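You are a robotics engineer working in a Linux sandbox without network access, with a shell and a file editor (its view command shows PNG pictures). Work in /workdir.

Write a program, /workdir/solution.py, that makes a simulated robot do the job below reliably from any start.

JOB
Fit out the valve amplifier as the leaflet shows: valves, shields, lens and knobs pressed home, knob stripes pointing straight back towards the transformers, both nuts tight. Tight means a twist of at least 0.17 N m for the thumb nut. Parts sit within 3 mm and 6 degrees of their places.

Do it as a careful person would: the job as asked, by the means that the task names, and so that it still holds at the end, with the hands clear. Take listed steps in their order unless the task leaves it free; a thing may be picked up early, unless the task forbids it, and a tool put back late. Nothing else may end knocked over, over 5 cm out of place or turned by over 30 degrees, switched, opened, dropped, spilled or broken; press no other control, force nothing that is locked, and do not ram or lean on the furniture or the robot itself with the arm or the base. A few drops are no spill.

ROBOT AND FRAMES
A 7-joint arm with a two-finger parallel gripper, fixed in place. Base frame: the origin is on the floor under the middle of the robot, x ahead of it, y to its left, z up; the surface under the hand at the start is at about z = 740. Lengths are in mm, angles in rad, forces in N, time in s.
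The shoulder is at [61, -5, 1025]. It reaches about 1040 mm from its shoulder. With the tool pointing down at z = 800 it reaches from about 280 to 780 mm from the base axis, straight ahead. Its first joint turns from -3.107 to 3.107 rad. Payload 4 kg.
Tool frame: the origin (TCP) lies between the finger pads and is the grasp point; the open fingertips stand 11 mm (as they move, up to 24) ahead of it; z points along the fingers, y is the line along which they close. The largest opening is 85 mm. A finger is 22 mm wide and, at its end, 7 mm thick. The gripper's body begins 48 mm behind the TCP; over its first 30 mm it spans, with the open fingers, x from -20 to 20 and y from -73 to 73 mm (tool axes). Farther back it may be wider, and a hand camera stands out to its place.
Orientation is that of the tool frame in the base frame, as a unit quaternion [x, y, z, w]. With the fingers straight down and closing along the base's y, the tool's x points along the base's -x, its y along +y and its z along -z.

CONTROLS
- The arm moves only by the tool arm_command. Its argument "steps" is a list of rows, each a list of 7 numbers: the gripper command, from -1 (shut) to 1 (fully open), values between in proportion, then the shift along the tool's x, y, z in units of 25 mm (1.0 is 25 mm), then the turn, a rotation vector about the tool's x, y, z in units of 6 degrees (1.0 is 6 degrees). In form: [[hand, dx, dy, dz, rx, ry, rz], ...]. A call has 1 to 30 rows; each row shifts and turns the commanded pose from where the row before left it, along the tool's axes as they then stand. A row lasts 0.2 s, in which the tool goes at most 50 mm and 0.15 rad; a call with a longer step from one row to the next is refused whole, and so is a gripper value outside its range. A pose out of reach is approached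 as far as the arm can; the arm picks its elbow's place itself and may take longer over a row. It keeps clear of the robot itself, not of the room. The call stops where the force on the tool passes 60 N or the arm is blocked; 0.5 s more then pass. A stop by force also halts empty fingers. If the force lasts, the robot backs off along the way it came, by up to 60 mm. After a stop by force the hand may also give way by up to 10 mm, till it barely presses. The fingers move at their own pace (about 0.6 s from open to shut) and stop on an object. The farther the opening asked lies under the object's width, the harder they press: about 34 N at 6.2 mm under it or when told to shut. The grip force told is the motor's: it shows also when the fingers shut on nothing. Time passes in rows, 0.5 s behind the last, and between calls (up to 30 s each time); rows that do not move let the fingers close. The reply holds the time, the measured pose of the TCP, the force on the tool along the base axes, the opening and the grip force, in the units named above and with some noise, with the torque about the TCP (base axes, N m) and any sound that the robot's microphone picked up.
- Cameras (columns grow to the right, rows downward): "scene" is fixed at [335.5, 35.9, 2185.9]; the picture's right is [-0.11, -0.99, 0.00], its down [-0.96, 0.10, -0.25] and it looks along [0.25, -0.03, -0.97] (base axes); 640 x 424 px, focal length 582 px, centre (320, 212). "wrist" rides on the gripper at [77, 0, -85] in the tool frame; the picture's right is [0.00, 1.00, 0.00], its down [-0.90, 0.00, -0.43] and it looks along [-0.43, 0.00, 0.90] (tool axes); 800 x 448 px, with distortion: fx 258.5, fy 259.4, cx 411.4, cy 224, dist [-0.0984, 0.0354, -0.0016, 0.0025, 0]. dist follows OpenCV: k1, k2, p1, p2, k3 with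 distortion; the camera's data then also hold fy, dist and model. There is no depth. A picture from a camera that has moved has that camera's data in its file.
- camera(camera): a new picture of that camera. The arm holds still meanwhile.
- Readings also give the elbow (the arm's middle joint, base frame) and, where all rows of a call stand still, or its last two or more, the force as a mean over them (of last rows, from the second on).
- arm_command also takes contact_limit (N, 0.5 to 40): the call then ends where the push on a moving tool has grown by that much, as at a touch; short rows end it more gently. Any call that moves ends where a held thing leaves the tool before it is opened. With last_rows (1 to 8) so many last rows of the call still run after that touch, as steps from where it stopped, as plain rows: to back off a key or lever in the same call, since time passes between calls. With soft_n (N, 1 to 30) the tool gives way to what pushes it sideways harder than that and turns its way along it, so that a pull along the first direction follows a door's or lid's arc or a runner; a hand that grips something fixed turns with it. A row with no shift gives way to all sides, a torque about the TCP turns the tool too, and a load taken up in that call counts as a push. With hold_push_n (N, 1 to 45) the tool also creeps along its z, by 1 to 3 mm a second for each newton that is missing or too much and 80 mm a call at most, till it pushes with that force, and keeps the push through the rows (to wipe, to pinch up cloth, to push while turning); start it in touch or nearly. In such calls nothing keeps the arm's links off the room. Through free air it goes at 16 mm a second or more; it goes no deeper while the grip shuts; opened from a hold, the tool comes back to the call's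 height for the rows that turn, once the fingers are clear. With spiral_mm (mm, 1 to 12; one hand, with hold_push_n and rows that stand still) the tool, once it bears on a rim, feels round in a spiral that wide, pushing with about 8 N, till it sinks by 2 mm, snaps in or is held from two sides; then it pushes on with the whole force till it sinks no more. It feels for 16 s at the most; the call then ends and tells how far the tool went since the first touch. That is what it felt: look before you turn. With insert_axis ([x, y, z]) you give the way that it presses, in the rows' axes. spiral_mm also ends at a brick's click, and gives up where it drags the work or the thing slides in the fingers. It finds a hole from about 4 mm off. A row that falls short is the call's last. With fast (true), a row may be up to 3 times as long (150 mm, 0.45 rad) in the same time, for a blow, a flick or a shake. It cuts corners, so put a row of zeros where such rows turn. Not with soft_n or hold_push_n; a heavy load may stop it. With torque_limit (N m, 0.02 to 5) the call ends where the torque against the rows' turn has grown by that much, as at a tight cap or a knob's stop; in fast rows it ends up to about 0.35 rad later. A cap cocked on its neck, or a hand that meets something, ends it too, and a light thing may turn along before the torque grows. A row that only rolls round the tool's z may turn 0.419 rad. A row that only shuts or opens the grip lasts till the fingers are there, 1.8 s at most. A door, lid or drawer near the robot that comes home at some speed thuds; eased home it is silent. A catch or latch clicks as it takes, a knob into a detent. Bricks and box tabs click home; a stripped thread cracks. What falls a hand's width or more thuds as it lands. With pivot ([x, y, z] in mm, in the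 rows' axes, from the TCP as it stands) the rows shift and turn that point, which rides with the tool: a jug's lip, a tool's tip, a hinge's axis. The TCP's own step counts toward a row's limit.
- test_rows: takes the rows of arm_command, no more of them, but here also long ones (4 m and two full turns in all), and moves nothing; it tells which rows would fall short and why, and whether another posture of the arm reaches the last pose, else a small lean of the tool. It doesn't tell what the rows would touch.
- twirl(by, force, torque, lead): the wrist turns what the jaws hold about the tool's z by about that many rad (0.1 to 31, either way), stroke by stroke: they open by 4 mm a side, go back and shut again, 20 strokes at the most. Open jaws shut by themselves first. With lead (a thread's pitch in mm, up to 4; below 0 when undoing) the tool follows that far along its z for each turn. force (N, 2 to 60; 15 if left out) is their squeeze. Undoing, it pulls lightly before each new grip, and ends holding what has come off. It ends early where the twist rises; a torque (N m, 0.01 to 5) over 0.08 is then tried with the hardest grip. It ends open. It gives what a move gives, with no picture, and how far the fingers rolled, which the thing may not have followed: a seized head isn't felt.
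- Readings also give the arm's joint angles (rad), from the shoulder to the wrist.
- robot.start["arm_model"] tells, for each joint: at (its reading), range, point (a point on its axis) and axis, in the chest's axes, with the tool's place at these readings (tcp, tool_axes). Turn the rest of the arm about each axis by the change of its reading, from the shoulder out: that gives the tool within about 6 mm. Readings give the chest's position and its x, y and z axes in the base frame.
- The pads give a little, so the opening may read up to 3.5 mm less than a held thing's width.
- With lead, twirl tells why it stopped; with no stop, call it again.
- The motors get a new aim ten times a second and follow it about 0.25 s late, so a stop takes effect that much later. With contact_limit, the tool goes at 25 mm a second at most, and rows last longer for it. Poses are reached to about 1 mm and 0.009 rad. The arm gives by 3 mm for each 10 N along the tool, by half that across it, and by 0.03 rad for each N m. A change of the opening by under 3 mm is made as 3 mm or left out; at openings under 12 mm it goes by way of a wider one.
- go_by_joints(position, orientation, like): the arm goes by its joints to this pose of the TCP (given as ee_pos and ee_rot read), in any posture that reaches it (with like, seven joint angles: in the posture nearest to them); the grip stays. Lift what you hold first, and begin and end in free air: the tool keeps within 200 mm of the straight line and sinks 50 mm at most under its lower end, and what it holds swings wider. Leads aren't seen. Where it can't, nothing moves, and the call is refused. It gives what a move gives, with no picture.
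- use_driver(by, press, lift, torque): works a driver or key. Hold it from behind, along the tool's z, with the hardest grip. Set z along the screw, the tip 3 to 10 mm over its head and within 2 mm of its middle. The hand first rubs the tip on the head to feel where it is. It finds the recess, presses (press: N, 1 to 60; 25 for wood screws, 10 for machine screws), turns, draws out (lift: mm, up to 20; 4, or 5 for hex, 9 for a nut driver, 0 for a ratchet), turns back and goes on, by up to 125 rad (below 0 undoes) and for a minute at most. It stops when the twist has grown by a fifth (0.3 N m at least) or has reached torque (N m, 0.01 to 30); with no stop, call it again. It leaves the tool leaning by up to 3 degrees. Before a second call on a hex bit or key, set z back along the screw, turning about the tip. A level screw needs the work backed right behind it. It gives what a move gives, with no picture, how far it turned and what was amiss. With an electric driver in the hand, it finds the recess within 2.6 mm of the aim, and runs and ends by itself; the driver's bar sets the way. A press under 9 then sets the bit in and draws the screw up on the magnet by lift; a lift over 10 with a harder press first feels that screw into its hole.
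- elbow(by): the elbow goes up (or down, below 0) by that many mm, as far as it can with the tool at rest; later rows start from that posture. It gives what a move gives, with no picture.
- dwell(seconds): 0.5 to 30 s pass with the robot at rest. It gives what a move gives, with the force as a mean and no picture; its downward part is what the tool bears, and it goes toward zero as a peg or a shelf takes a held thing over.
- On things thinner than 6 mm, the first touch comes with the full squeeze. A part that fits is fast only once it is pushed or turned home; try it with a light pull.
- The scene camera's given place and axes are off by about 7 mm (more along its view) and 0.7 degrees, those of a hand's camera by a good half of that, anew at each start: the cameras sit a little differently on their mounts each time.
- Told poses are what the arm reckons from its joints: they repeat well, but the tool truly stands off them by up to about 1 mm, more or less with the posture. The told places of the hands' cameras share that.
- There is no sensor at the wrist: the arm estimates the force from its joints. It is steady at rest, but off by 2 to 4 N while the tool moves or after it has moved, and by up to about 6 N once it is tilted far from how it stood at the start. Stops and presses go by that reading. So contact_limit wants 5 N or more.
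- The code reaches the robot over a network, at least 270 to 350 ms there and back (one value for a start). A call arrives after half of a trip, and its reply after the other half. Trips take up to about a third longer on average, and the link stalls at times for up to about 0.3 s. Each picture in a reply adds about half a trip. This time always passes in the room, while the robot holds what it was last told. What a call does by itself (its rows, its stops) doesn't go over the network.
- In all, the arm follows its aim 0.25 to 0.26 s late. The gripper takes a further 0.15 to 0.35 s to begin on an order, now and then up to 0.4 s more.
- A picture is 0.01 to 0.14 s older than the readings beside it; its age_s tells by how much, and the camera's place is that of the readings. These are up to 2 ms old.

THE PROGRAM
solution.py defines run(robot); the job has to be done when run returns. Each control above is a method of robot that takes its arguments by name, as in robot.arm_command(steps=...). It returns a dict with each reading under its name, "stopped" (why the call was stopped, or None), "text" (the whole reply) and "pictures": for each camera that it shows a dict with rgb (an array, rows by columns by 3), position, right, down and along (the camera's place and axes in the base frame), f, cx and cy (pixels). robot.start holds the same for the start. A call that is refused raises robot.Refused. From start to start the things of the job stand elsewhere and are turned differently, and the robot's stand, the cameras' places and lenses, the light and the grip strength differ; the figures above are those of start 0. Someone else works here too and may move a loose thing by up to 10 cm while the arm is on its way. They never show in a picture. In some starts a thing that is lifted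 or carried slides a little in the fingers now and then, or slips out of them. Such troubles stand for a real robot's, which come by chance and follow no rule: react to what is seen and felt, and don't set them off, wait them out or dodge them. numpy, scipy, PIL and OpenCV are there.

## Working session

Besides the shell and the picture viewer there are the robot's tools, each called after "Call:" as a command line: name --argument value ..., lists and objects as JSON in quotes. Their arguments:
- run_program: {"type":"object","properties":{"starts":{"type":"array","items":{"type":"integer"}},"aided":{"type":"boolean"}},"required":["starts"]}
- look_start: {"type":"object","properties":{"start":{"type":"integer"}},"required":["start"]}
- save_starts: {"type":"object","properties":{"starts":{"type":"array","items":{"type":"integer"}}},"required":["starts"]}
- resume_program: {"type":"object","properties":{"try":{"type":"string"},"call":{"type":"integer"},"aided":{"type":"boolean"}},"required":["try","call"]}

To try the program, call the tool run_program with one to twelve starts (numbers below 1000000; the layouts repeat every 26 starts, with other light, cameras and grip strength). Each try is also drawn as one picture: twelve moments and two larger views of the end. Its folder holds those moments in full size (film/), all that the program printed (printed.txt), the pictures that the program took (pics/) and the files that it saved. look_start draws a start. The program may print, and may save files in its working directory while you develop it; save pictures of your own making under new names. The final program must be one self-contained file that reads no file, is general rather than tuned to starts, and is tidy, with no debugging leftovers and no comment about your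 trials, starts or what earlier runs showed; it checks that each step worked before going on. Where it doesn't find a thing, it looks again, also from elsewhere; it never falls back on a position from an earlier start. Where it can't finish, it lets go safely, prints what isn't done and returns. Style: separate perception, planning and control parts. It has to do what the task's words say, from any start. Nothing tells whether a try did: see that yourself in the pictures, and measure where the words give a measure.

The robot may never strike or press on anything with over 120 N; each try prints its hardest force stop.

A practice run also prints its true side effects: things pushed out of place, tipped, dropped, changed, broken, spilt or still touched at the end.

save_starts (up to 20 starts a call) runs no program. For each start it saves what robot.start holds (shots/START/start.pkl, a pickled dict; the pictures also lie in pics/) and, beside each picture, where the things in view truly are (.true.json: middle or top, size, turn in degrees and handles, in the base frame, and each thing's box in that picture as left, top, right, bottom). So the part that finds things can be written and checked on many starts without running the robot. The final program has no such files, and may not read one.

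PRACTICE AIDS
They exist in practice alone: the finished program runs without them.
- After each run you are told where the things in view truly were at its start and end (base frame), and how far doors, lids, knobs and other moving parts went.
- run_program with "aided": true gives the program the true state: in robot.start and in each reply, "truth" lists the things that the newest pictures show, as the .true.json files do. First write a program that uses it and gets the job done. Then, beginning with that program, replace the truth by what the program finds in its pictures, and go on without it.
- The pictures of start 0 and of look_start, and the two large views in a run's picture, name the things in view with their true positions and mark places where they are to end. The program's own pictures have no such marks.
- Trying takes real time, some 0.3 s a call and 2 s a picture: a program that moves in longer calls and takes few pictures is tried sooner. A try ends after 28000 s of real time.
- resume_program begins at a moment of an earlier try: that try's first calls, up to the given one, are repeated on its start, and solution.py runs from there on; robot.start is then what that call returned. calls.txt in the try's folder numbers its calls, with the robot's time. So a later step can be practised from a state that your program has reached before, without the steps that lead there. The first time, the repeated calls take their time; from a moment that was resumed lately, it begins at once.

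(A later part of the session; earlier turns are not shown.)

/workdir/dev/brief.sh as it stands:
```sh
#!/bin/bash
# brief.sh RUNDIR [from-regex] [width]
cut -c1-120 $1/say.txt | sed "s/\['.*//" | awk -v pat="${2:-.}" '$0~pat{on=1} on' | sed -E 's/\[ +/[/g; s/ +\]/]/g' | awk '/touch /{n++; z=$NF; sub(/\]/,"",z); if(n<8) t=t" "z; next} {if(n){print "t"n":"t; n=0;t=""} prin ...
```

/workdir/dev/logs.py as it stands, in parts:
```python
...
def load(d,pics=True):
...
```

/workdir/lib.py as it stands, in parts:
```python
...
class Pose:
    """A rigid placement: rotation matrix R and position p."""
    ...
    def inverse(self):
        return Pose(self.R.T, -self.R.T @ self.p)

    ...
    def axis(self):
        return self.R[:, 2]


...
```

Call:
run_program --starts '[0,1,2,5,7,8,10,23]' --aided true

```text
start 0: the program ran to its end; ended at 2070 s after 959 calls; force stops 0; side effects: none; picture: runs/030_start0/film.png
truly, at the start (base frame, mm): valve amplifier middle [737.0, -1.0, 821.0], turned -96.0 degrees; valve guard middle [751.0, -320.0, 757.0], turned -96.0 degrees; small valve middle [708.0, 435.0, 750.0], turned -129.0 degrees; small valve middle [538.0, 308.0, 750.0], turned 1.0 degrees; small valve middle [836.0, 214.0, 750.0], turned -26.0 degrees; output valve middle [857.0, 304.0, 755.0], turned 104.0 degrees; output valve middle [515.0, 201.0, 755.0], turned 75.0 degrees; rectifier valve middle [552.0, 123.0, 758.0], turned -41.0 degrees; valve shield middle [767.0, 369.0, 754.0], turned 29.0 degrees; valve shield middle [965.0, 306.0, 754.0], turned 34.0 degrees; valve shield middle [535.0, 13.0, 754.0], turned -174.0 degrees; amplifier knob middle [688.0, -269.0, 748.0], turned -102.0 degrees; amplifier knob middle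 [594.0, -250.0, 748.0], turned -140.0 degrees; amplifier knob middle [544.0, -243.0, 748.0], turned -112.0 degrees; amplifier knob middle [680.0, -461.0, 748.0], turned 164.0 degrees; lamp lens middle [593.0, -364.0, 748.0], turned -134.0 degrees
truly, at the end (base frame, mm): valve amplifier middle [737.0, -1.0, 821.0], turned -96.0 degrees; valve guard middle [749.0, -2.0, 889.0], turned -97.0 degrees; small valve middle [697.0, 19.0, 813.0], turned 130.0 degrees; small valve middle [690.0, -41.0, 813.0], turned -2.0 degrees; output valve middle [750.0, -2.0, 829.0], turned 102.0 degrees; output valve middle [756.0, 60.0, 829.0], turned 70.0 degrees; rectifier valve middle [742.0, -64.0, 831.0], turned -19.0 degrees; valve shield middle [697.0, 19.0, 819.0], turned 157.0 degrees; valve shield middle [690.0, -41.0, 819.0], turned -98.0 degrees; valve shield middle [703.0, 78.0, 819.0], turned 119.0 degrees; amplifier knob middle [651.0, -7.0, 803.0], turned -97.0 degrees; amplifier knob middle [657.0, 54.0, 803.0], turned -96.0 degrees; amplifier knob middle [664.0, 116.0, 803.0], turned -95.0 degrees; amplifier knob middle [644.0, -69.0, 803.0], turned -97.0 degrees; lamp lens middle [639.0, -115.0, 802.0], turned -125.0 degrees; thumb nut middle [761.0, 109.0, 899.0], turned -50.0 degrees

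start 1: the program ran to its end; ended at 1127 s after 549 calls; force stops 0; side effects: tile block6 tipped; tile block6 was pushed out of place; tile block6 was dropped, not set down; picture: runs/030_start1/film.png
truly, at the start (base frame, mm): valve amplifier middle [725.0, -60.0, 821.0], turned -90.0 degrees; valve guard middle [815.0, -392.0, 757.0], turned -88.0 degrees; small valve middle [854.0, 192.0, 750.0], turned -43.0 degrees; small valve middle [553.0, 13.0, 750.0], turned 120.0 degrees; small valve middle [579.0, -78.0, 750.0], turned 155.0 degrees; output valve middle [772.0, 175.0, 755.0], turned -17.0 degrees; output valve middle [524.0, 366.0, 755.0], turned -174.0 degrees; rectifier valve middle [522.0, 128.0, 758.0], turned 174.0 degrees; valve shield middle [494.0, 245.0, 754.0], turned 81.0 degrees; valve shield middle [804.0, 348.0, 754.0], turned 145.0 degrees; valve shield middle [619.0, 390.0, 754.0], turned -30.0 degrees; amplifier knob middle [570.0, -279.0, 748.0], turned -70.0 degrees; amplifier knob middle [729.0, -341.0, 748.0], turned 6.0 degrees; amplifier knob middle [674.0, -428.0, 748.0], turned 56.0 degrees; amplifier knob middle [628.0, -352.0, 748.0], turned 15.0 degrees; lamp lens middle [581.0, -391.0, 748.0], turned 55.0 degrees
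truly, at the end (base frame, mm): valve amplifier middle [725.0, -60.0, 821.0], turned -90.0 degrees; valve guard middle [815.0, -392.0, 757.0], turned -88.0 degrees; small valve middle [684.0, 16.0, 813.0], turned 108.0 degrees; small valve middle [683.0, -45.0, 813.0], turned 79.0 degrees; output valve middle [737.0, 2.0, 829.0], turned 153.0 degrees; output valve middle [738.0, -60.0, 829.0], turned 106.0 degrees; rectifier valve middle [737.0, -121.0, 831.0], turned 89.0 degrees; valve shield middle [683.0, -105.0, 819.0], turned -131.0 degrees; valve shield middle [1051.0, 208.0, 754.0], turned -104.0 degrees; valve shield middle [406.0, 569.0, 754.0], turned 41.0 degrees; amplifier knob middle [570.0, -279.0, 748.0], turned -70.0 degrees; amplifier knob middle [729.0, -341.0, 748.0], turned 6.0 degrees; amplifier knob middle [674.0, -428.0, 748.0], turned 56.0 degrees; amplifier knob middle [628.0, -352.0, 748.0], turned 15.0 degrees; lamp lens middle [581.0, -391.0, 748.0], turned 55.0 degrees; thumb nut middle [573.0, -209.0, 747.0], turned 47.0 degrees
Not done: a valve shield could not be fitted

start 2: the program ran to its end; ended at 1700 s after 712 calls; force stops 0; side effects: none; picture: runs/030_start2/film.png
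truly, at the start (base frame, mm): valve amplifier middle [675.0, -60.0, 821.0], turned -90.0 degrees; valve guard middle [681.0, -428.0, 757.0], turned -113.0 degrees; small valve middle [352.0, 49.0, 750.0], turned 140.0 degrees; small valve middle [523.0, 6.0, 750.0], turned -86.0 degrees; small valve middle [673.0, 253.0, 773.0], turned 178.0 degrees; output valve middle [901.0, 331.0, 755.0], turned -17.0 degrees; output valve middle [389.0, 98.0, 755.0], turned -169.0 degrees; rectifier valve middle [720.0, 409.0, 758.0], turned 57.0 degrees; valve shield middle [794.0, 227.0, 754.0], turned 84.0 degrees; valve shield middle [472.0, 126.0, 754.0], turned -37.0 degrees; valve shield middle [374.0, -11.0, 754.0], turned 15.0 degrees; amplifier knob middle [411.0, -156.0, 748.0], turned 145.0 degrees; amplifier knob middle [509.0, -333.0, 748.0], turned -116.0 degrees; amplifier knob middle [548.0, -279.0, 748.0], turned -95.0 degrees; amplifier knob middle [566.0, -367.0, 748.0], turned -18.0 degrees; lamp lens middle [589.0, -408.0, 748.0], turned -102.0 degrees
truly, at the end (base frame, mm): valve amplifier middle [675.0, -60.0, 821.0], turned -90.0 degrees; valve guard middle [687.0, -59.0, 889.0], turned -90.0 degrees; small valve middle [632.0, -106.0, 813.0], turned 148.0 degrees; small valve middle [633.0, -45.0, 813.0], turned 68.0 degrees; small valve middle [633.0, 16.0, 814.0], turned -171.0 degrees; output valve middle [687.0, 2.0, 829.0], turned -178.0 degrees; output valve middle [687.0, -60.0, 829.0], turned 123.0 degrees; rectifier valve middle [687.0, -122.0, 831.0], turned 101.0 degrees; valve shield middle [633.0, 15.0, 819.0], turned 136.0 degrees; valve shield middle [633.0, -45.0, 819.0], turned 114.0 degrees; valve shield middle [633.0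, -105.0, 819.0], turned -137.0 degrees; amplifier knob middle [590.0, -138.0, 803.0], turned -90.0 degrees; amplifier knob middle [590.0, -76.0, 803.0], turned -90.0 degrees; amplifier knob middle [590.0, 48.0, 803.0], turned -91.0 degrees; amplifier knob middle [590.0, -14.0, 803.0], turned -90.0 degrees; lamp lens middle [590.0, -184.0, 802.0], turned -88.0 degrees

start 5: the program ran to its end; ended at 1707 s after 715 calls; force stops 0; side effects: none; picture: runs/030_start5/film.png
truly, at the start (base frame, mm): valve amplifier middle [625.0, -260.0, 821.0], turned -90.0 degrees; valve guard middle [691.0, -616.0, 757.0], turned -79.0 degrees; small valve middle [864.0, 115.0, 750.0], turned -107.0 degrees; small valve middle [446.0, 135.0, 750.0], turned 172.0 degrees; small valve middle [439.0, -234.0, 750.0], turned -98.0 degrees; output valve middle [839.0, 172.0, 755.0], turned 128.0 degrees; output valve middle [380.0, -141.0, 755.0], turned 15.0 degrees; rectifier valve middle [683.0, 170.0, 758.0], turned -52.0 degrees; valve shield middle [759.0, 27.0, 754.0], turned 67.0 degrees; valve shield middle [452.0, -158.0, 754.0], turned -23.0 degrees; valve shield middle [713.0, -48.0, 754.0], turned -92.0 degrees; amplifier knob middle [587.0, -468.0, 748.0], turned 135.0 degrees; amplifier knob middle [512.0, -490.0, 748.0], turned -145.0 degrees; amplifier knob middle [485.0, -582.0, 748.0], turned 25.0 degrees; amplifier knob middle [455.0, -660.0, 748.0], turned 98.0 degrees; lamp lens middle [563.0, -625.0, 748.0], turned -154.0 degrees
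truly, at the end (base frame, mm): valve amplifier middle [625.0, -260.0, 821.0], turned -90.0 degrees; valve guard middle [637.0, -259.0, 889.0], turned -90.0 degrees; small valve middle [583.0, -185.0, 813.0], turned 31.0 degrees; small valve middle [583.0, -305.0, 813.0], turned 157.0 degrees; small valve middle [583.0, -245.0, 813.0], turned 111.0 degrees; output valve middle [637.0, -197.0, 829.0], turned 167.0 degrees; output valve middle [637.0, -260.0, 829.0], turned 106.0 degrees; rectifier valve middle [637.0, -322.0, 831.0], turned 89.0 degrees; valve shield middle [583.0, -185.0, 819.0], turned 120.0 degrees; valve shield middle [583.0, -305.0, 819.0], turned -158.0 degrees; valve shield middle [583.0, -245.0, 819.0], turned -177.0 degrees; amplifier knob middle [540.0, -276.0, 803.0], turned -91.0 degrees; amplifier knob middle [540.0, -338.0, 803.0], turned -90.0 degrees; amplifier knob middle [540.0, -214.0, 803.0], turned -90.0 degrees; amplifier knob middle [540.0, -152.0, 803.0], turned -90.0 degrees; lamp lens middle [540.0, -384.0, 802.0], turned -123.0 degrees

start 7: the program ran to its end; ended at 1639 s after 705 calls; force stops 0; side effects: none; picture: runs/030_start7/film.png
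truly, at the start (base frame, mm): valve amplifier middle [625.0, -10.0, 821.0], turned -90.0 degrees; valve guard middle [672.0, -320.0, 757.0], turned -83.0 degrees; small valve middle [719.0, 456.0, 750.0], turned -155.0 degrees; small valve middle [519.0, 423.0, 750.0], turned 94.0 degrees; small valve middle [444.0, 112.0, 750.0], turned -4.0 degrees; output valve middle [615.0, 457.0, 755.0], turned -114.0 degrees; output valve middle [744.0, 385.0, 755.0], turned -9.0 degrees; rectifier valve middle [428.0, 311.0, 758.0], turned 55.0 degrees; valve shield middle [739.0, 288.0, 754.0], turned -165.0 degrees; valve shield middle [679.0, 201.0, 754.0], turned -19.0 degrees; valve shield middle [380.0, 183.0, 754.0], turned -82.0 degrees; amplifier knob middle [340.0, -62.0, 748.0], turned -131.0 degrees; amplifier knob middle [399.0, -202.0, 748.0], turned 176.0 degrees; amplifier knob middle [457.0, -345.0, 748.0], turned -48.0 degrees; amplifier knob middle [549.0, -412.0, 748.0], turned -68.0 degrees; lamp lens middle [501.0, -317.0, 748.0], turned 99.0 degrees
truly, at the end (base frame, mm): valve amplifier middle [625.0, -10.0, 821.0], turned -90.0 degrees; valve guard middle [636.0, -9.0, 889.0], turned -90.0 degrees; small valve middle [583.0, 5.0, 813.0], turned 144.0 degrees; small valve middle [583.0, -55.0, 813.0], turned 119.0 degrees; small valve middle [583.0, 65.0, 813.0], turned 32.0 degrees; output valve middle [637.0, 52.0, 829.0], turned 135.0 degrees; output valve middle [637.0, -10.0, 829.0], turned 106.0 degrees; rectifier valve middle [637.0, -72.0, 831.0], turned 90.0 degrees; valve shield middle [583.0, 5.0, 819.0], turned 141.0 degrees; valve shield middle [583.0, -55.0, 819.0], turned -99.0 degrees; valve shield middle [583.0, 65.0,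 819.0], turned 137.0 degrees; amplifier knob middle [540.0, 98.0, 803.0], turned -89.0 degrees; amplifier knob middle [540.0, -88.0, 803.0], turned -91.0 degrees; amplifier knob middle [540.0, 36.0, 803.0], turned -91.0 degrees; amplifier knob middle [540.0, -26.0, 803.0], turned -92.0 degrees; lamp lens middle [540.0, -134.0, 802.0], turned 115.0 degrees

start 8: the program ran to its end; ended at 1737 s after 734 calls; force stops 0; side effects: none; picture: runs/030_start8/film.png
truly, at the start (base frame, mm): valve amplifier middle [725.0, -110.0, 821.0], turned -90.0 degrees; valve guard middle [836.0, -444.0, 757.0], turned -67.0 degrees; small valve middle [562.0, 62.0, 750.0], turned -138.0 degrees; small valve middle [846.0, 282.0, 750.0], turned 155.0 degrees; small valve middle [756.0, 267.0, 750.0], turned -174.0 degrees; output valve middle [548.0, -5.0, 755.0], turned -11.0 degrees; output valve middle [848.0, 149.0, 755.0], turned -37.0 degrees; rectifier valve middle [808.0, 311.0, 758.0], turned -153.0 degrees; valve shield middle [537.0, 335.0, 754.0], turned 39.0 degrees; valve shield middle [401.0, 169.0, 754.0], turned 66.0 degrees; valve shield middle [633.0, 318.0, 754.0], turned -153.0 degrees; amplifier knob middle [443.0, -219.0, 748.0], turned 127.0 degrees; amplifier knob middle [493.0, -300.0, 748.0], turned -138.0 degrees; amplifier knob middle [700.0, -455.0, 748.0], turned -46.0 degrees; amplifier knob middle [569.0, -394.0, 748.0], turned 21.0 degrees; lamp lens middle [410.0, -365.0, 748.0], turned -121.0 degrees
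truly, at the end (base frame, mm): valve amplifier middle [725.0, -110.0, 821.0], turned -90.0 degrees; valve guard middle [738.0, -110.0, 889.0], turned -90.0 degrees; small valve middle [684.0, -156.0, 815.0], turned 149.0 degrees; output valve middle [738.0, -111.0, 829.0], turned 47.0 degrees; output valve middle [738.0, -48.0, 829.0], turned 79.0 degrees; rectifier valve middle [737.0, -172.0, 831.0], turned 173.0 degrees; valve shield middle [683.0, -95.0, 819.0], turned 165.0 degrees; valve shield middle [683.0, -155.0, 819.0], turned -137.0 degrees; valve shield middle [683.0, -35.0, 819.0], turned 125.0 degrees; amplifier knob middle [640.0, -188.0, 803.0], turned -90.0 degrees; amplifier knob middle [640.0, -126.0, 803.0], turned -91.0 degrees; amplifier knob middle [640.0, -2.0, 803.0], turned -90.0 degrees; amplifier knob middle [640.0, -64.0, 803.0], turned -90.0 degrees; lamp lens middle [640.0, -234.0, 802.0], turned -91.0 degrees; thumb nut middle [737.0, -222.0, 899.0], turned 153.0 degrees; thumb nut middle [737.0, 2.0, 899.0], turned -106.0 degrees

start 10: the program ran to its end; ended at 1883 s after 796 calls; force stops 0; side effects: none; picture: runs/030_start10/film.png
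truly, at the start (base frame, mm): valve amplifier middle [656.0, -175.0, 821.0], turned 179.0 degrees; valve guard middle [828.0, -480.0, 757.0], turned -68.0 degrees; small valve middle [574.0, 82.0, 750.0], turned -16.0 degrees; small valve middle [730.0, 281.0, 750.0], turned 134.0 degrees; small valve middle [723.0, 4.0, 750.0], turned 90.0 degrees; output valve middle [542.0, -9.0, 755.0], turned 44.0 degrees; output valve middle [764.0, 118.0, 755.0], turned 22.0 degrees; rectifier valve middle [666.0, 294.0, 758.0], turned -173.0 degrees; valve shield middle [501.0, 99.0, 754.0], turned 98.0 degrees; valve shield middle [834.0, 21.0, 754.0], turned -34.0 degrees; valve shield middle [848.0, 101.0, 754.0], turned -67.0 degrees; amplifier knob middle [515.0, -326.0, 748.0], turned -80.0 degrees; amplifier knob middle [585.0, -381.0, 748.0], turned -159.0 degrees; amplifier knob middle [624.0, -462.0, 748.0], turned -89.0 degrees; amplifier knob middle [674.0, -515.0, 748.0], turned 58.0 degrees; lamp lens middle [477.0, -602.0, 748.0], turned -72.0 degrees
truly, at the end (base frame, mm): valve amplifier middle [656.0, -175.0, 821.0], turned 179.0 degrees; valve guard middle [656.0, -186.0, 889.0], turned -1.0 degrees; small valve middle [732.0, -134.0, 813.0], turned 2.0 degrees; small valve middle [612.0, -132.0, 814.0], turned 2.0 degrees; small valve middle [672.0, -133.0, 813.0], turned -12.0 degrees; output valve middle [718.0, -188.0, 829.0], turned 1.0 degrees; output valve middle [656.0, -188.0, 829.0], turned -14.0 degrees; rectifier valve middle [594.0, -186.0, 831.0], turned 93.0 degrees; valve shield middle [732.0, -134.0, 819.0], turned 89.0 degrees; valve shield middle [672.0, -133.0, 819.0], turned 120.0 degrees; valve shield middle [612.0, -132.0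, 819.0], turned 73.0 degrees; amplifier knob middle [765.0, -91.0, 803.0], turned 179.0 degrees; amplifier knob middle [703.0, -90.0, 803.0], turned -180.0 degrees; amplifier knob middle [641.0, -90.0, 803.0], turned -180.0 degrees; amplifier knob middle [579.0, -89.0, 803.0], turned 179.0 degrees; lamp lens middle [533.0, -88.0, 802.0], turned 17.0 degrees

start 23: the program ran to its end; ended at 2090 s after 931 calls; force stops 0; side effects: none; picture: runs/030_start23/film.png
truly, at the start (base frame, mm): valve amplifier middle [704.0, 5.0, 821.0], turned 6.0 degrees; valve guard middle [777.0, -268.0, 757.0], turned -113.0 degrees; small valve middle [740.0, 247.0, 772.0], turned 132.0 degrees; small valve middle [637.0, 232.0, 750.0], turned 164.0 degrees; output valve middle [766.0, 451.0, 755.0], turned 91.0 degrees; output valve middle [796.0, 225.0, 755.0], turned -164.0 degrees; rectifier valve middle [592.0, 450.0, 758.0], turned 140.0 degrees; valve shield middle [533.0, 316.0, 754.0], turned 177.0 degrees; valve shield middle [882.0, 288.0, 754.0], turned -31.0 degrees; valve shield middle [836.0, 353.0, 754.0], turned 5.0 degrees; amplifier knob middle [670.0, -231.0, 748.0], turned -85.0 degrees; amplifier knob middle [674.0, -182.0, 748.0], turned -132.0 degrees; amplifier knob middle [553.0, -292.0, 748.0], turned -52.0 degrees; amplifier knob middle [669.0, -495.0, 748.0], turned -56.0 degrees; lamp lens middle [639.0, -398.0, 748.0], turned -86.0 degrees; thumb nut middle [585.0, -220.0, 747.0], turned -87.0 degrees
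truly, at the end (base frame, mm): valve amplifier middle [704.0, 5.0, 821.0], turned 6.0 degrees; valve guard middle [702.0, 17.0, 889.0], turned 7.0 degrees; output valve middle [703.0, 17.0, 829.0], turned 165.0 degrees; output valve middle [641.0, 11.0, 829.0], turned -95.0 degrees; rectifier valve middle [765.0, 24.0, 831.0], turned -89.0 degrees; valve shield middle [753.0, -32.0, 819.0], turned -100.0 degrees; valve shield middle [634.0, -45.0, 819.0], turned -136.0 degrees; valve shield middle [694.0, -38.0, 819.0], turned -116.0 degrees; amplifier knob middle [668.0, -84.0, 803.0], turned 7.0 degrees; amplifier knob middle [729.0, -77.0, 803.0], turned 6.0 degrees; amplifier knob middle [791.0, -71.0, 803.0], turned 6.0 degrees; amplifier knob middle [606.0, -91.0, 803.0], turned 8.0 degrees; lamp lens middle [837.0, -66.0, 802.0], turned -51.0 degrees; thumb nut middle [591.0, 5.0, 899.0], turned -84.0 degrees; thumb nut middle [814.0, 29.0, 899.0], turned -80.0 degrees; leaflet middle [1026.0, -15.0, 983.0], turned -89.0 degrees
```

```bash
cd /workdir; cp -r src tmp/src_030; for s in 1 0; do echo == $s; dev/brief.sh runs/030_start$s . 330; done
```

```text
== 1
35 output valve (0, 12) fit [523. 365.] 4.9;seen 0.83 1.1 0;gap 0.6;t1: 10.4;p0.T
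71 output valve fetch [772. 176.] 2.4;seen 0.82 1.4 1;gap 0.3;laid [0.8 -0.5 -1.5]
92 output valve (-62, 12) fit [445. -289.] 4.7;seen 0.81 2.7 1;gap -0.2;t1: 9.9;p0.5T
126 rectifier valve (62, 12) fit [522. 129.] 5.9;seen 0.81 0.3 0;gap 0.4;t1: 8.2;p-0.T
162 small valve fetch [554. 12.] 2.3;seen 0.81 0.8 0;gap 0.0;laid [0.3 0. -0.9]
183 small valve (45, -42) fit [495. 101.] 4.5;seen 0.82 1.2 0;gap -0.5;t1: 9.4;p1.1T
216 small valve fetch [581. -78.] 4.1;seen 0.77 1.5 0;gap -0.5;laid [-0.3 -0.4 -0.7]
237 small valve (-15, -42) fit [495. -99.] 4.8;seen 0.85 5.6 1;gap 0.0;t1: 10.3;p1.6T
272 small valve fetch [853. 192.] 6.2;seen 0.76 2.3 3;gap 0.0;laid [-0.3 -0.3 -0.8]
301 small valve (-75, -42) fit [440. -296.] 4.8;seen 0.84 1.6 0;gap 0.0;t1: 9.6;p1.5T
334 valve shield (45, -42) fit [493. 245.] 3.7;seen 0.82 0.4 1;gap -0.1;t1: 11.8;p11.6F;363 spiral [-0.5 -0.8 -7.] False;t1: 43.6;367 spiral [-2.2 -1.1 0.4] False;t1: 2.6;p-11.2T
385 valve shield (-15, -42) fit [617. 390.] 7.3;seen 0.82 1.4 1;gap -0.4;399 refused [0.4 1. -0.1 0.5 -0.3 1.8 2.1] [0.1 0.7 0. 1.4 -1.4 1.3 0.9];401 lost 0.0 [454. 300. 1000.]
409 valve shield (-15, -42) fit [804. 348.] 5.2;seen 0.85 0.5 3;gap -0.1;421 lost 0.0 [777. 349. 1000.]
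430 valve shield (-15, -42) fit [807. 347.] 4.9;seen 0.85 0.3 1;gap -0.4;442 lost 0.0 [790. 351. 998.]
451 valve shield (-15, -42) fit [725. 509.] 5.1;seen 0.60 10.1 6;460 touched [-0.2 -0.5 20.1]
470 valve shield fetch [765. 316.] 2.2;seen 0.51 6.6 0;478 touched [3.7 0.5 41.]
488 valve shield fetch [753. 314.] 3.4;seen 0.61 6.3 1;496 touched [3.3 1.1 34.2]
506 valve shield shove [752. 314.] [21. -88. 0.] False;seen 0.53 7.4 3;515 shoved [-1. 1.2 0.3]
525 valve shield (-15, -42) fit [770. 228.] 5.1;seen 0.60 3.4 3;533 touched [5.5 4.1 38.9]
543 valve shield (-15, -42) fit [778. 240.] 5.4;seen 0.67 2.9 179;547 plan lost;peak MB 297;

== 0
35 output valve (-62, 12) fit [514. 200.] 5.6;seen 0.84 0.5 1;gap 0.2;t1: 7.7;p-0.6T
70 output valve fetch [855. 305.] 2.6;seen 0.86 2.2 3;gap -0.3;laid [0.2 0.2 -2.2]
92 output valve (0, 12) fit [447. 210.] 5.1;seen 0.84 0.8 1;gap 0.2;t1: 5.5;p-0.3T
126 rectifier valve (62, 12) fit [552. 122.] 7.1;seen 0.78 0.8 2;gap 0.0;t1: 10.6;p11.F;t24: 11.1 10.8 11. 11. 10.6 11.3 10.8;p10.1F;t4: 9.9 9.6 9.3 8.7;p-28.4F;t1: -8.3;p-36.1F;t1: -8.7;p-34.5F;t1: -7.5;p-35.8F;laid [0.1 -0.9 14.]
333 rectifier valve (62, 12) fit [437. 192.] 6.4;seen 0.77 1.1 1;gap 0.2;t1: 8.8;p0.T
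366 small valve (-75, -42) fit [536. 308.] 4.7;seen 0.79 1.5 1;gap -0.2;t1: 7.4;p-0.3T
400 small valve (-15, -42) fit [707. 434.] 7.3;seen 0.76 1.4 1;gap -0.5;t1: 5.9;p-1.T
432 small valve fetch [835. 214.] 7.0;seen 0.79 1.8 1;gap -0.5;laid [-0. 0.3 -1.5]
461 small valve (45, -42) fit [461. 352.] 5.5;seen 0.79 1.4 0;gap -0.2;t1: 8.;p0.6T
494 valve shield (-75, -42) fit [535. 13.] 5.8;seen 0.59 2.6 1;gap -0.9;t1: 0.4;p-0.7T
526 valve shield fetch [766. 370.] 2.4;seen 0.74 2.6 3;gap -0.4;laid [-0.2 -0.4 -1.1]
548 valve shield (-15, -42) fit [487. 220.] 4.6;seen 0.77 3.5 1;gap -0.9;t1: 0.6;p-0.6T
582 valve shield fetch [963. 306.] 6.4;seen 0.69 2.0 4;gap -0.4;laid [0.1 -0.1 -0.8]
612 valve shield (45, -42) fit [508. 93.] 4.8;seen 0.83 0.5 1;gap -0.9;t1: 0.6;p-0.9T
644 valve guard (0, 12) fit [750. -320.] 2.5;seen 0.87 0.9 0;gap 0.4;t1: 0.2;p0.1F
673 thumb nut (-112, 12) fit [529. -40.] 3.6;seen 0.45 0.3 0;gap 0.0;t1: 8.5;p5.9F;twirl [0.8 -0. -1.7] 0 ;twirl [-0. -0.2 -0.3] 0 ;twirl [1. -0.3 -1.1] 0 ;twirl [1.8 -0.2 0.4] 0 ;twirl [1.3 -0.5 0.5] 0 ;twirl [1. -0.1 -1.] 0 ;twirl [0.1 -0.1 -0.] 1 ;twirl [0.4 -0.1 -0.] 2 
724 thumb nut (112, 12) fit [522. -307.] 3.3;seen 0.44 0.7 0
738 thumb nut (112, 12) fit [522. -307.] 3.3;seen 0.88 0.1 0;gap -0.3;t1: 8.2;p6.7F;twirl [0.3 -0.2 -0.6] 0 ;twirl [0.5 -0.2 -0.1] 0 ;twirl [-0.1 -1.4 -0.9] 0 ;twirl [0.7 0. -1.1] 0 ;twirl [-0. -0.5 -0.7] 0 ;twirl [0.2 -0.5 -0.4] 0 ;twirl [0.3 -0.4 -0.8] 1 ;twirl [0.8 -0.2 0.4] 2 
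786 knob (-108, -85) fit [543. -243.] 2.6;seen 0.56 0.8 0;gap 0.5;804 stripe -2.5;t1: 10.9;p10.9F;811 spiral [1.1 -1.4 1.2] False;812 stripe 0.0;p-0.4T;818 stripe 0.0
822 knob (-46, -85) fit [594. -250.] 2.7;seen 0.59 1.0 0;gap 0.5;841 stripe 0.0;t1: 8.9;p10.6F;847 spiral [-0.2 -0.1 0.6] False;848 stripe None;p-1.T;855 stripe None
859 knob (16, -85) fit [687. -269.] 2.7;seen 0.56 1.2 0;gap 0.5;878 stripe 0.0;t1: 11.2;p3.3F;886 stripe 0.0;p0.2T;893 stripe None
897 knob (78, -85) fit [680. -460.] 2.9;seen 0.67 1.2 0;gap 0.5;916 stripe 0.0;t1: 1.4;920 stripe 0.0;p0.1T;926 stripe 0.0
930 lamp lens (124, -85) fit [593. -363.] 3.7;seen 0.77 0.5 0;gap 0.4;t1: 0.4;p-0.7T;peak MB 299;
```

View /workdir/runs/030_start1/film.png

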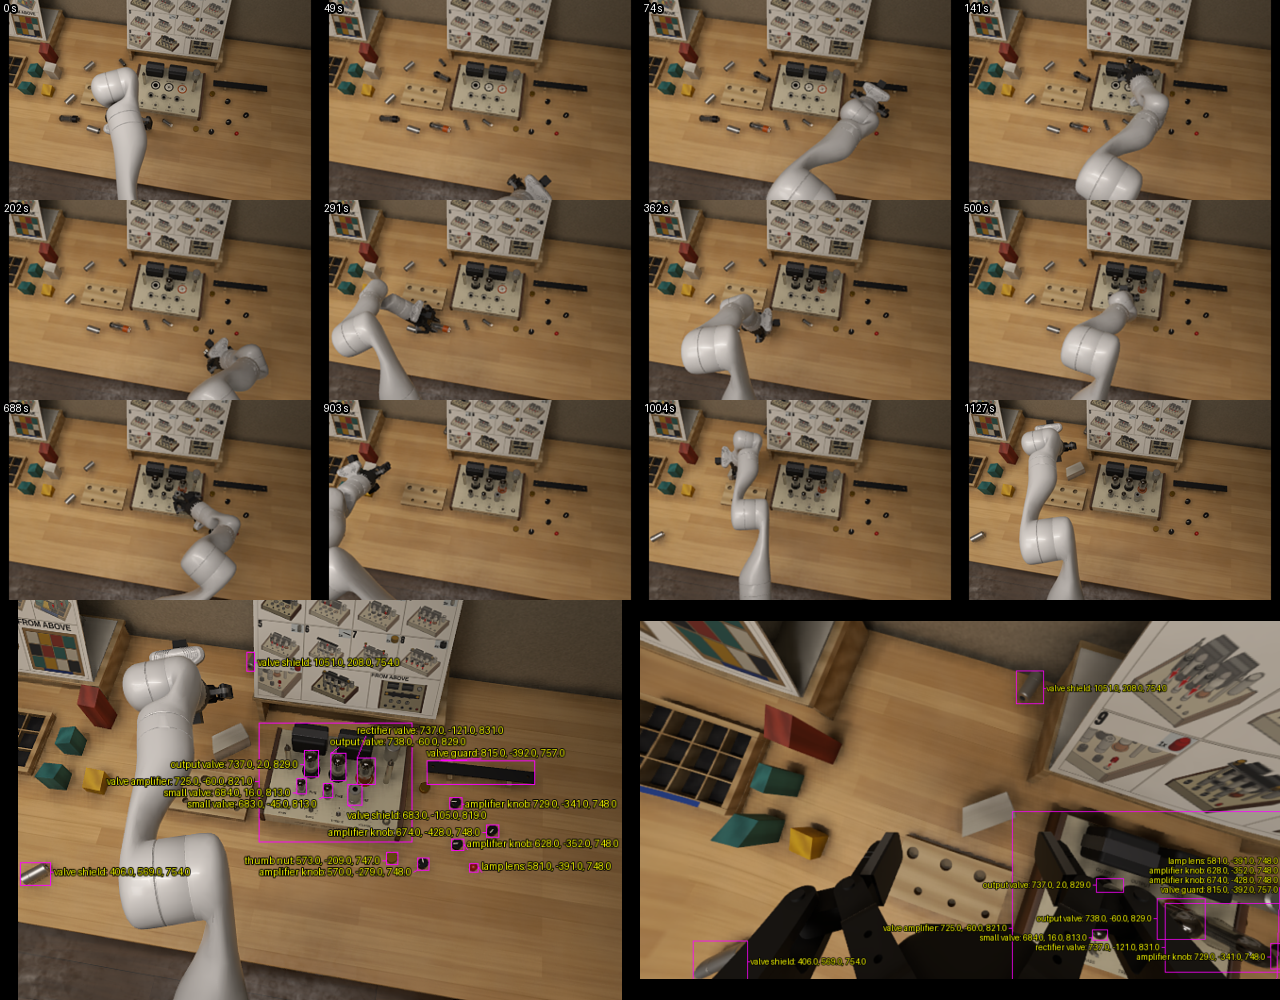

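```bash
cd /workdir; cat > tmp/t1.py <<'E'
import sys; sys.path.insert(0,'.')
from dev.data import *
d,a,b=sys.argv[1],int(sys.argv[2]),int(sys.argv[3]); what=sys.argv[4] if len(sys.argv)>4 else None
L=load(d); tool=None
for n,name,args,r in L:
    if isinstance(r,dict) and 'ee_rot' in r: tool=Pose(Rotation.from_quat(r['ee_rot']).as_matrix(),r['ee_pos'])
    if not a<=n<=b: continue
    if isinstance(r,str): print(n,name,'REF',r[:150]); continue
    if 'ee_rot' in r:
        print(n,name[:8],round(r['time_s']),len(args.get('steps',[])),np.round(r['ee_pos']).astype(int),'z',tool.axis.round(2),'y',tool.R[:,1].round(2),'gap',r['finger_gap'],'F',np.round(r['wrist_force']).astype(int),(r['stopped'] or '')[:70],*[l for l in r['text'].splitlines() if 'heard' in l])
    elif what and r.get('truth'):
        ts=[t for t in r['truth'] if what in t['name']]
        if ts:
            t=min(ts,key=lambda t:np.linalg.norm(tool.p-t['centre'])); print(n,'pic',t['centre'],'tilt',t.get('tilt'),'yaw',t['yaw'],'in tool',tool.inverse()(t['centre']).round(1))
E
python tmp/t1.py runs/030_start1 388 444 shield
```

```text
388 pic [619.0, 390.0, 754.0] tilt 90 yaw -30.0 in tool [-107.1   14.7  225.9]
389 arm_comm 756 8 [628 377 836] z [-0.27  0.3  -0.92] y [0.52 0.84 0.12] gap 85.3 F [-1 -2 -1] 
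390 pic [619.0, 390.0, 754.0] tilt 90 yaw -30.0 in tool [-18.6  -3.4  81.4]
391 arm_comm 759 1 [627 377 836] z [-0.27  0.3  -0.92] y [0.52 0.84 0.12] gap 42.4 F [-1 -2 -1] 
392 arm_comm 760 3 [627 379 801] z [-0.27  0.29 -0.92] y [0.5  0.86 0.13] gap 42.4 F [-1 -4  0] 
393 arm_comm 763 8 [628 382 771] z [-0.27  0.28 -0.92] y [0.5  0.86 0.12] gap 42.4 F [-1 -2  1] 
394 arm_comm 765 1 [629 382 772] z [-0.27  0.28 -0.92] y [0.5  0.86 0.12] gap 28.1 F [-1 -2  2] 
395 pic [619.0, 390.0, 754.0] tilt 90 yaw -97.0 in tool [ 4.7  0.1 21.3]
396 arm_comm 767 3 [628 379 800] z [-0.27  0.28 -0.92] y [0.5  0.86 0.12] gap 28.1 F [ 0 -2  0] 
397 arm_comm 770 10 [ 582  359 1000] z [-0.27  0.29 -0.92] y [0.5  0.86 0.12] gap 28.1 F [ 0 -2  0] 
398 pic [572.0, 367.0, 983.0] tilt 91 yaw -74.0 in tool [ 5.2  0.1 21. ]
399 go_by_joints REF it found no way there; nothing moved
400 arm_comm 774 22 [ 562  386 1021] z [-0.35  0.56 -0.75] y [ 0.86  0.51 -0.02] gap 0.0 F [ 0 -3 -2] stopped in row 7: the held thing left the tool; the commanded pose is  heard: thud
401 go_by_jo 776 0 [ 454  300 1000] z [-0.24  0.3  -0.92] y [ 0.78  0.63 -0.  ] gap 0.0 F [ 0 -1 -1] 
402 arm_comm 778 1 [ 454  300 1000] z [-0.25  0.3  -0.92] y [ 0.78  0.63 -0.  ] gap 85.3 F [ 0 -1 -1] 
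403 go_by_jo 786 0 [426 282 970] z [ 0.36  0.23 -0.9 ] y [ 0.55 -0.83  0.  ] gap 85.3 F [ 0 -1  0] 
404 pic [406.0, 569.0, 754.0] tilt 90 yaw 41.0 in tool [  37.2 -250.9  255.4]
405 go_by_jo 792 0 [418 214 969] z [ 0.4   0.5  -0.77] y [ 0.53 -0.81 -0.25] gap 85.3 F [ 0  1 -1] 
406 pic [406.0, 569.0, 754.0] tilt 90 yaw 41.0 in tool [ -26.6 -238.2  339.3]
407 go_by_jo 798 0 [303 217 905] z [ 0.15  0.17 -0.97] y [ 0.58 -0.81 -0.05] gap 85.3 F [1 0 0] 
408 go_by_jo 803 0 [361 302 970] z [ 0.62  0.17 -0.77] y [ 0.53 -0.81  0.25] gap 85.3 F [0 0 0] 
409 pic [406.0, 569.0, 754.0] tilt 90 yaw 41.0 in tool [  50.4 -247.1  237.8]
410 go_by_jo 809 0 [788 353 999] z [ 0.76 -0.42 -0.5 ] y [-0.54 -0.83 -0.12] gap 85.3 F [0 0 0] 
411 pic [804.0, 348.0, 754.0] tilt 90 yaw 145.0 in tool [-202.7   24.6  136.7]
412 arm_comm 813 8 [789 351 832] z [ 0.76 -0.42 -0.49] y [-0.54 -0.83 -0.12] gap 85.3 F [0 1 0] 
413 pic [804.0, 348.0, 754.0] tilt 90 yaw 145.0 in tool [-60.8   4.2  51.3]
414 arm_comm 817 1 [787 352 831] z [ 0.76 -0.42 -0.49] y [-0.54 -0.83 -0.12] gap 42.1 F [1 0 0] 
415 arm_comm 818 4 [788 358 796] z [ 0.68 -0.41 -0.6 ] y [-0.51 -0.86 -0.  ] gap 42.1 F [ 0 -1  0] 
416 arm_comm 820 1 [788 358 795] z [ 0.68 -0.4  -0.61] y [-0.51 -0.86 -0.  ] gap 42.1 F [-1  0  0] 
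417 arm_comm 822 8 [786 358 765] z [ 0.68 -0.4  -0.61] y [-0.51 -0.86 -0.  ] gap 42.1 F [1 0 2] 
418 arm_comm 824 1 [787 358 765] z [ 0.68 -0.4  -0.61] y [-0.51 -0.86 -0.  ] gap 28.4 F [1 0 2] 
419 pic [804.0, 348.0, 754.0] tilt 89 yaw 49.0 in tool [ 3.5 -0.  22.8]
420 arm_comm 826 3 [786 359 795] z [ 0.68 -0.4  -0.61] y [-0.51 -0.86 -0.  ] gap 0.0 F [0 1 0] stopped in row 3: the held thing left the tool; the commanded pose is 
421 arm_comm 829 9 [ 777  349 1000] z [ 0.68 -0.41 -0.61] y [-0.51 -0.86  0.  ] gap 0.0 F [0 1 0] 
422 arm_comm 831 1 [ 777  348 1000] z [ 0.68 -0.41 -0.61] y [-0.51 -0.86 -0.  ] gap 85.3 F [0 0 0] 
423 go_by_jo 835 0 [702 303 965] z [ 0.65  0.28 -0.7 ] y [ 0.4  -0.92 -0.  ] gap 85.3 F [0 0 1] 
424 pic [806.0, 347.0, 754.0] tilt 90 yaw 58.0 in tool [-70.4   1.2 228.5]
425 go_by_jo 840 0 [665 232 906] z [ 0.42  0.28 -0.86] y [ 0.34 -0.93 -0.14] gap 85.3 F [0 0 0] 
426 go_by_jo 845 0 [727 220 973] z [ 0.55  0.52 -0.66] y [ 0.37 -0.85 -0.36] gap 85.3 F [-1  1  0] 
427 pic [806.0, 347.0, 754.0] tilt 90 yaw 58.0 in tool [-80.6   0.8 252.6]
428 go_by_jo 850 0 [638 281 896] z [ 0.38  0.18 -0.91] y [ 0.41 -0.91 -0.01] gap 85.3 F [ 0 -1  1] 
429 go_by_jo 854 0 [659 380 974] z [ 0.76  0.05 -0.65] y [ 0.37 -0.85  0.37] gap 85.3 F [0 1 2] 
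430 pic [806.0, 347.0, 754.0] tilt 90 yaw 58.0 in tool [-82.7   1.4 253. ]
431 go_by_jo 859 0 [786 354 999] z [ 0.77 -0.4  -0.5 ] y [-0.52 -0.85 -0.12] gap 85.3 F [0 0 1] 
432 pic [806.0, 347.0, 754.0] tilt 90 yaw 58.0 in tool [-201.3   25.1  139.3]
433 arm_comm 862 8 [787 353 833] z [ 0.77 -0.41 -0.49] y [-0.53 -0.84 -0.12] gap 85.3 F [ 1 -1  1] 
434 pic [806.0, 347.0, 754.0] tilt 90 yaw 58.0 in tool [-58.6   5.   55.8]
435 arm_comm 865 1 [787 353 832] z [ 0.77 -0.41 -0.5 ] y [-0.53 -0.84 -0.12] gap 42.4 F [1 0 0] 
436 arm_comm 867 4 [791 351 795] z [ 0.77 -0.41 -0.49] y [-0.53 -0.84 -0.12] gap 42.4 F [0 0 2] 
437 arm_comm 868 1 [790 351 796] z [ 0.76 -0.42 -0.5 ] y [-0.54 -0.84 -0.12] gap 42.4 F [0 1 1] 
438 arm_comm 870 8 [792 354 766] z [ 0.76 -0.41 -0.5 ] y [-0.53 -0.84 -0.12] gap 42.4 F [0 0 0] 
439 arm_comm 872 1 [792 354 766] z [ 0.76 -0.41 -0.5 ] y [-0.53 -0.84 -0.12] gap 28.1 F [1 1 0] 
440 pic [806.0, 347.0, 754.0] tilt 90 yaw 58.0 in tool [-2.9  0.2 20.1]
441 arm_comm 874 3 [790 351 796] z [ 0.76 -0.41 -0.5 ] y [-0.53 -0.84 -0.12] gap 28.1 F [ 2 -2 -1] 
442 arm_comm 877 10 [790 351 998] z [ 0.77 -0.41 -0.5 ] y [-0.53 -0.84 -0.12] gap 0.0 F [1 0 0] stopped in row 10: the held thing left the tool; the commanded pose is heard: thud
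443 arm_comm 879 1 [790 351 998] z [ 0.77 -0.41 -0.49] y [-0.53 -0.84 -0.12] gap 85.3 F [1 0 0] 
444 go_by_jo 883 0 [704 302 966] z [ 0.65  0.28 -0.71] y [ 0.39 -0.92  0.  ] gap 85.3 F [1 0 0] 
```

```bash
cd /workdir; cat > tmp/t2.py <<'E'
import sys; sys.path.insert(0,'.')
from dev.data import *
for d in sys.argv[1:]:
    L=load(d); tool=None; opening=1; seq=[]; out=[]
    def flush():
        if len(seq)>1:
            p=np.array([s[2] for s in seq]); mv=np.linalg.norm(np.diff(p,axis=0),axis=1)
            out.append(f'{seq[0][0]}{seq[0][1][:3]}{seq[0][1].split()[-1][:2]}:'+','.join(str(int(round(m))) for m in mv[:3]))
        seq.clear()
    gap=85
    for n,name,args,r in L:
        if not isinstance(r,dict): continue
        if 'ee_rot' in r:
            tool=Pose(Rotation.from_quat(r['ee_rot']).as_matrix(),r['ee_pos']); gap=r['finger_gap']
            if 'steps' in args: opening=args['steps'][-1][0]
            if name=='twirl': opening=1
            if 'left the tool' in (r['stopped'] or ''): flush(); out.append(f'LOST{n}')
            if opening>-1: flush()
        elif opening==-1 and gap>5 and r.get('truth'):
            t=min([t for t in r['truth'] if t['name'] in NAMES],key=lambda t:np.linalg.norm(tool([0,0,15])-t['centre']))
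            q=tool.inverse()(t['centre'])
            if np.linalg.norm(q)<110: seq.append((n,t['name'],q))
    print(d,' '.join(out))
E
python tmp/t2.py runs/030_start*
```

```text
runs/030_start0 45outva:1,1,1 82outva:1,1 103outva:1,1,1 136recva:1,1,0 344recva:1,1,1 378smava:1,1,1 410smava:1,1,1 443smava:2,2 472smava:1,1,1 504valsh:1,2,1 538valsh:1,1 560valsh:1,1,2 593valsh:0,0 623valsh:0,0,0 656valgu:0,1,1 796ampkn:0,1,1 833ampkn:0,1,1 870ampkn:1,1,1 908ampkn:1,1,0 941lamle:0,1,1
runs/030_start1 46outva:1,1,1 82outva:2,1 103outva:1,1,2 137recva:1,1,1 173smava:0,1 194smava:1,1,1 227smava:1,0 249smava:1,1,1 283smava:0,1 311smava:0,1,1 346valsh:1,1,1 395valsh:1 LOST400 LOST420 LOST442
runs/030_start10 46outva:1,2,1 81outva:0,2,1 LOST117 135recva:2,1 157recva:1,1,1 191smava:1,2,1 225smava:1,1 247smava:1,2,1 280smava:1,2 302smava:1,1,1 333valsh:1,1,1 368valsh:1,2 390valsh:1,2,0 425valsh:1,1 446valsh:0,2,1 482valgu:1,2,1 560thunu:0 609ampkn:1,2,0 644ampkn:1,1,1 683ampkn:1,2,0 720ampkn:1,1 741ampkn:1,2,1 778lamle:1,2,1
runs/030_start2 49outva:1,2,1 83outva:1,1 113outva:1,2,1 148recva:1,2 170recva:1,4,1 205smava:1,2,1 238smava:1,2,1 270smava:0,1,1 300valsh:1,2,1 331valsh:1,1,1 362valsh:1,1 383valsh:1,2,1 416valgu:1,1,1 552ampkn:1,3,1 589ampkn:1,1,1 622ampkn:1,1,1 660ampkn:1,3,0 693lamle:1,1,1
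runs/030_start23 45outva:1,0 68outva:1,2,1 120outva:1,1 141outva:1,1,1 176recva:1,2,1 211smava:1,2,1 337smava:1,1,1 372smava:1,2 394smava:0,2,1 449smava:3,3,1 484valsh:0,1,1 516valsh:1,1 544valsh:1,1,1 582valsh:0,1 605valsh:0,2,1 637valgu:2,2,1 761ampkn:1,0,1 799ampkn:0,2,1 836ampkn:1,1,1 873ampkn:1,1,1 910lamle:0,1,1
runs/030_start5 46outva:1,1,1 79outva:1,1 101outva:0,1,1 136recva:1,1,1 171smava:1,0,1 202smava:1,1,2 238smava:0,0,1 271valsh:1,1,2 306valsh:1,1 327valsh:1,0,0 362valsh:0,1,0 395valgu:1,5,1 LOST424 LOST444 559ampkn:1,2,1 598ampkn:1,1,1 630ampkn:1,2,0 663ampkn:1,1,0 696lamle:1,2,1
runs/030_start7 45outva:1,1,1 85outva:1,2,1 119recva:0,1,1 152smava:1,1,1 LOST187 204smava:1,1 226smava:0,1,1 257smava:2,2 279smava:1,2,1 312valsh:1,0,1 343valsh:1,1 365valsh:1,1,2 399valsh:1,1,1 428valgu:1,1,2 550ampkn:1,1,1 583ampkn:0,1,0 620ampkn:1,1,1 652ampkn:1,1,1 687lamle:0,0,1
runs/030_start8 45outva:1,1,1 82outva:1,2,1 118recva:1,2 140recva:0,1,0 174smava:0,3,1 208smava:1,1 229smava:1,1,1 265smava:2,3 287smava:0,1,1 320valsh:1,1,0 359valsh:1,1 380valsh:1,2,2 412valsh:1,1,0 445valgu:1,1,1 568ampkn:1,1,0 605ampkn:0,1,1 638ampkn:0,1,1 675ampkn:1,1,1 712lamle:1,1,1
```

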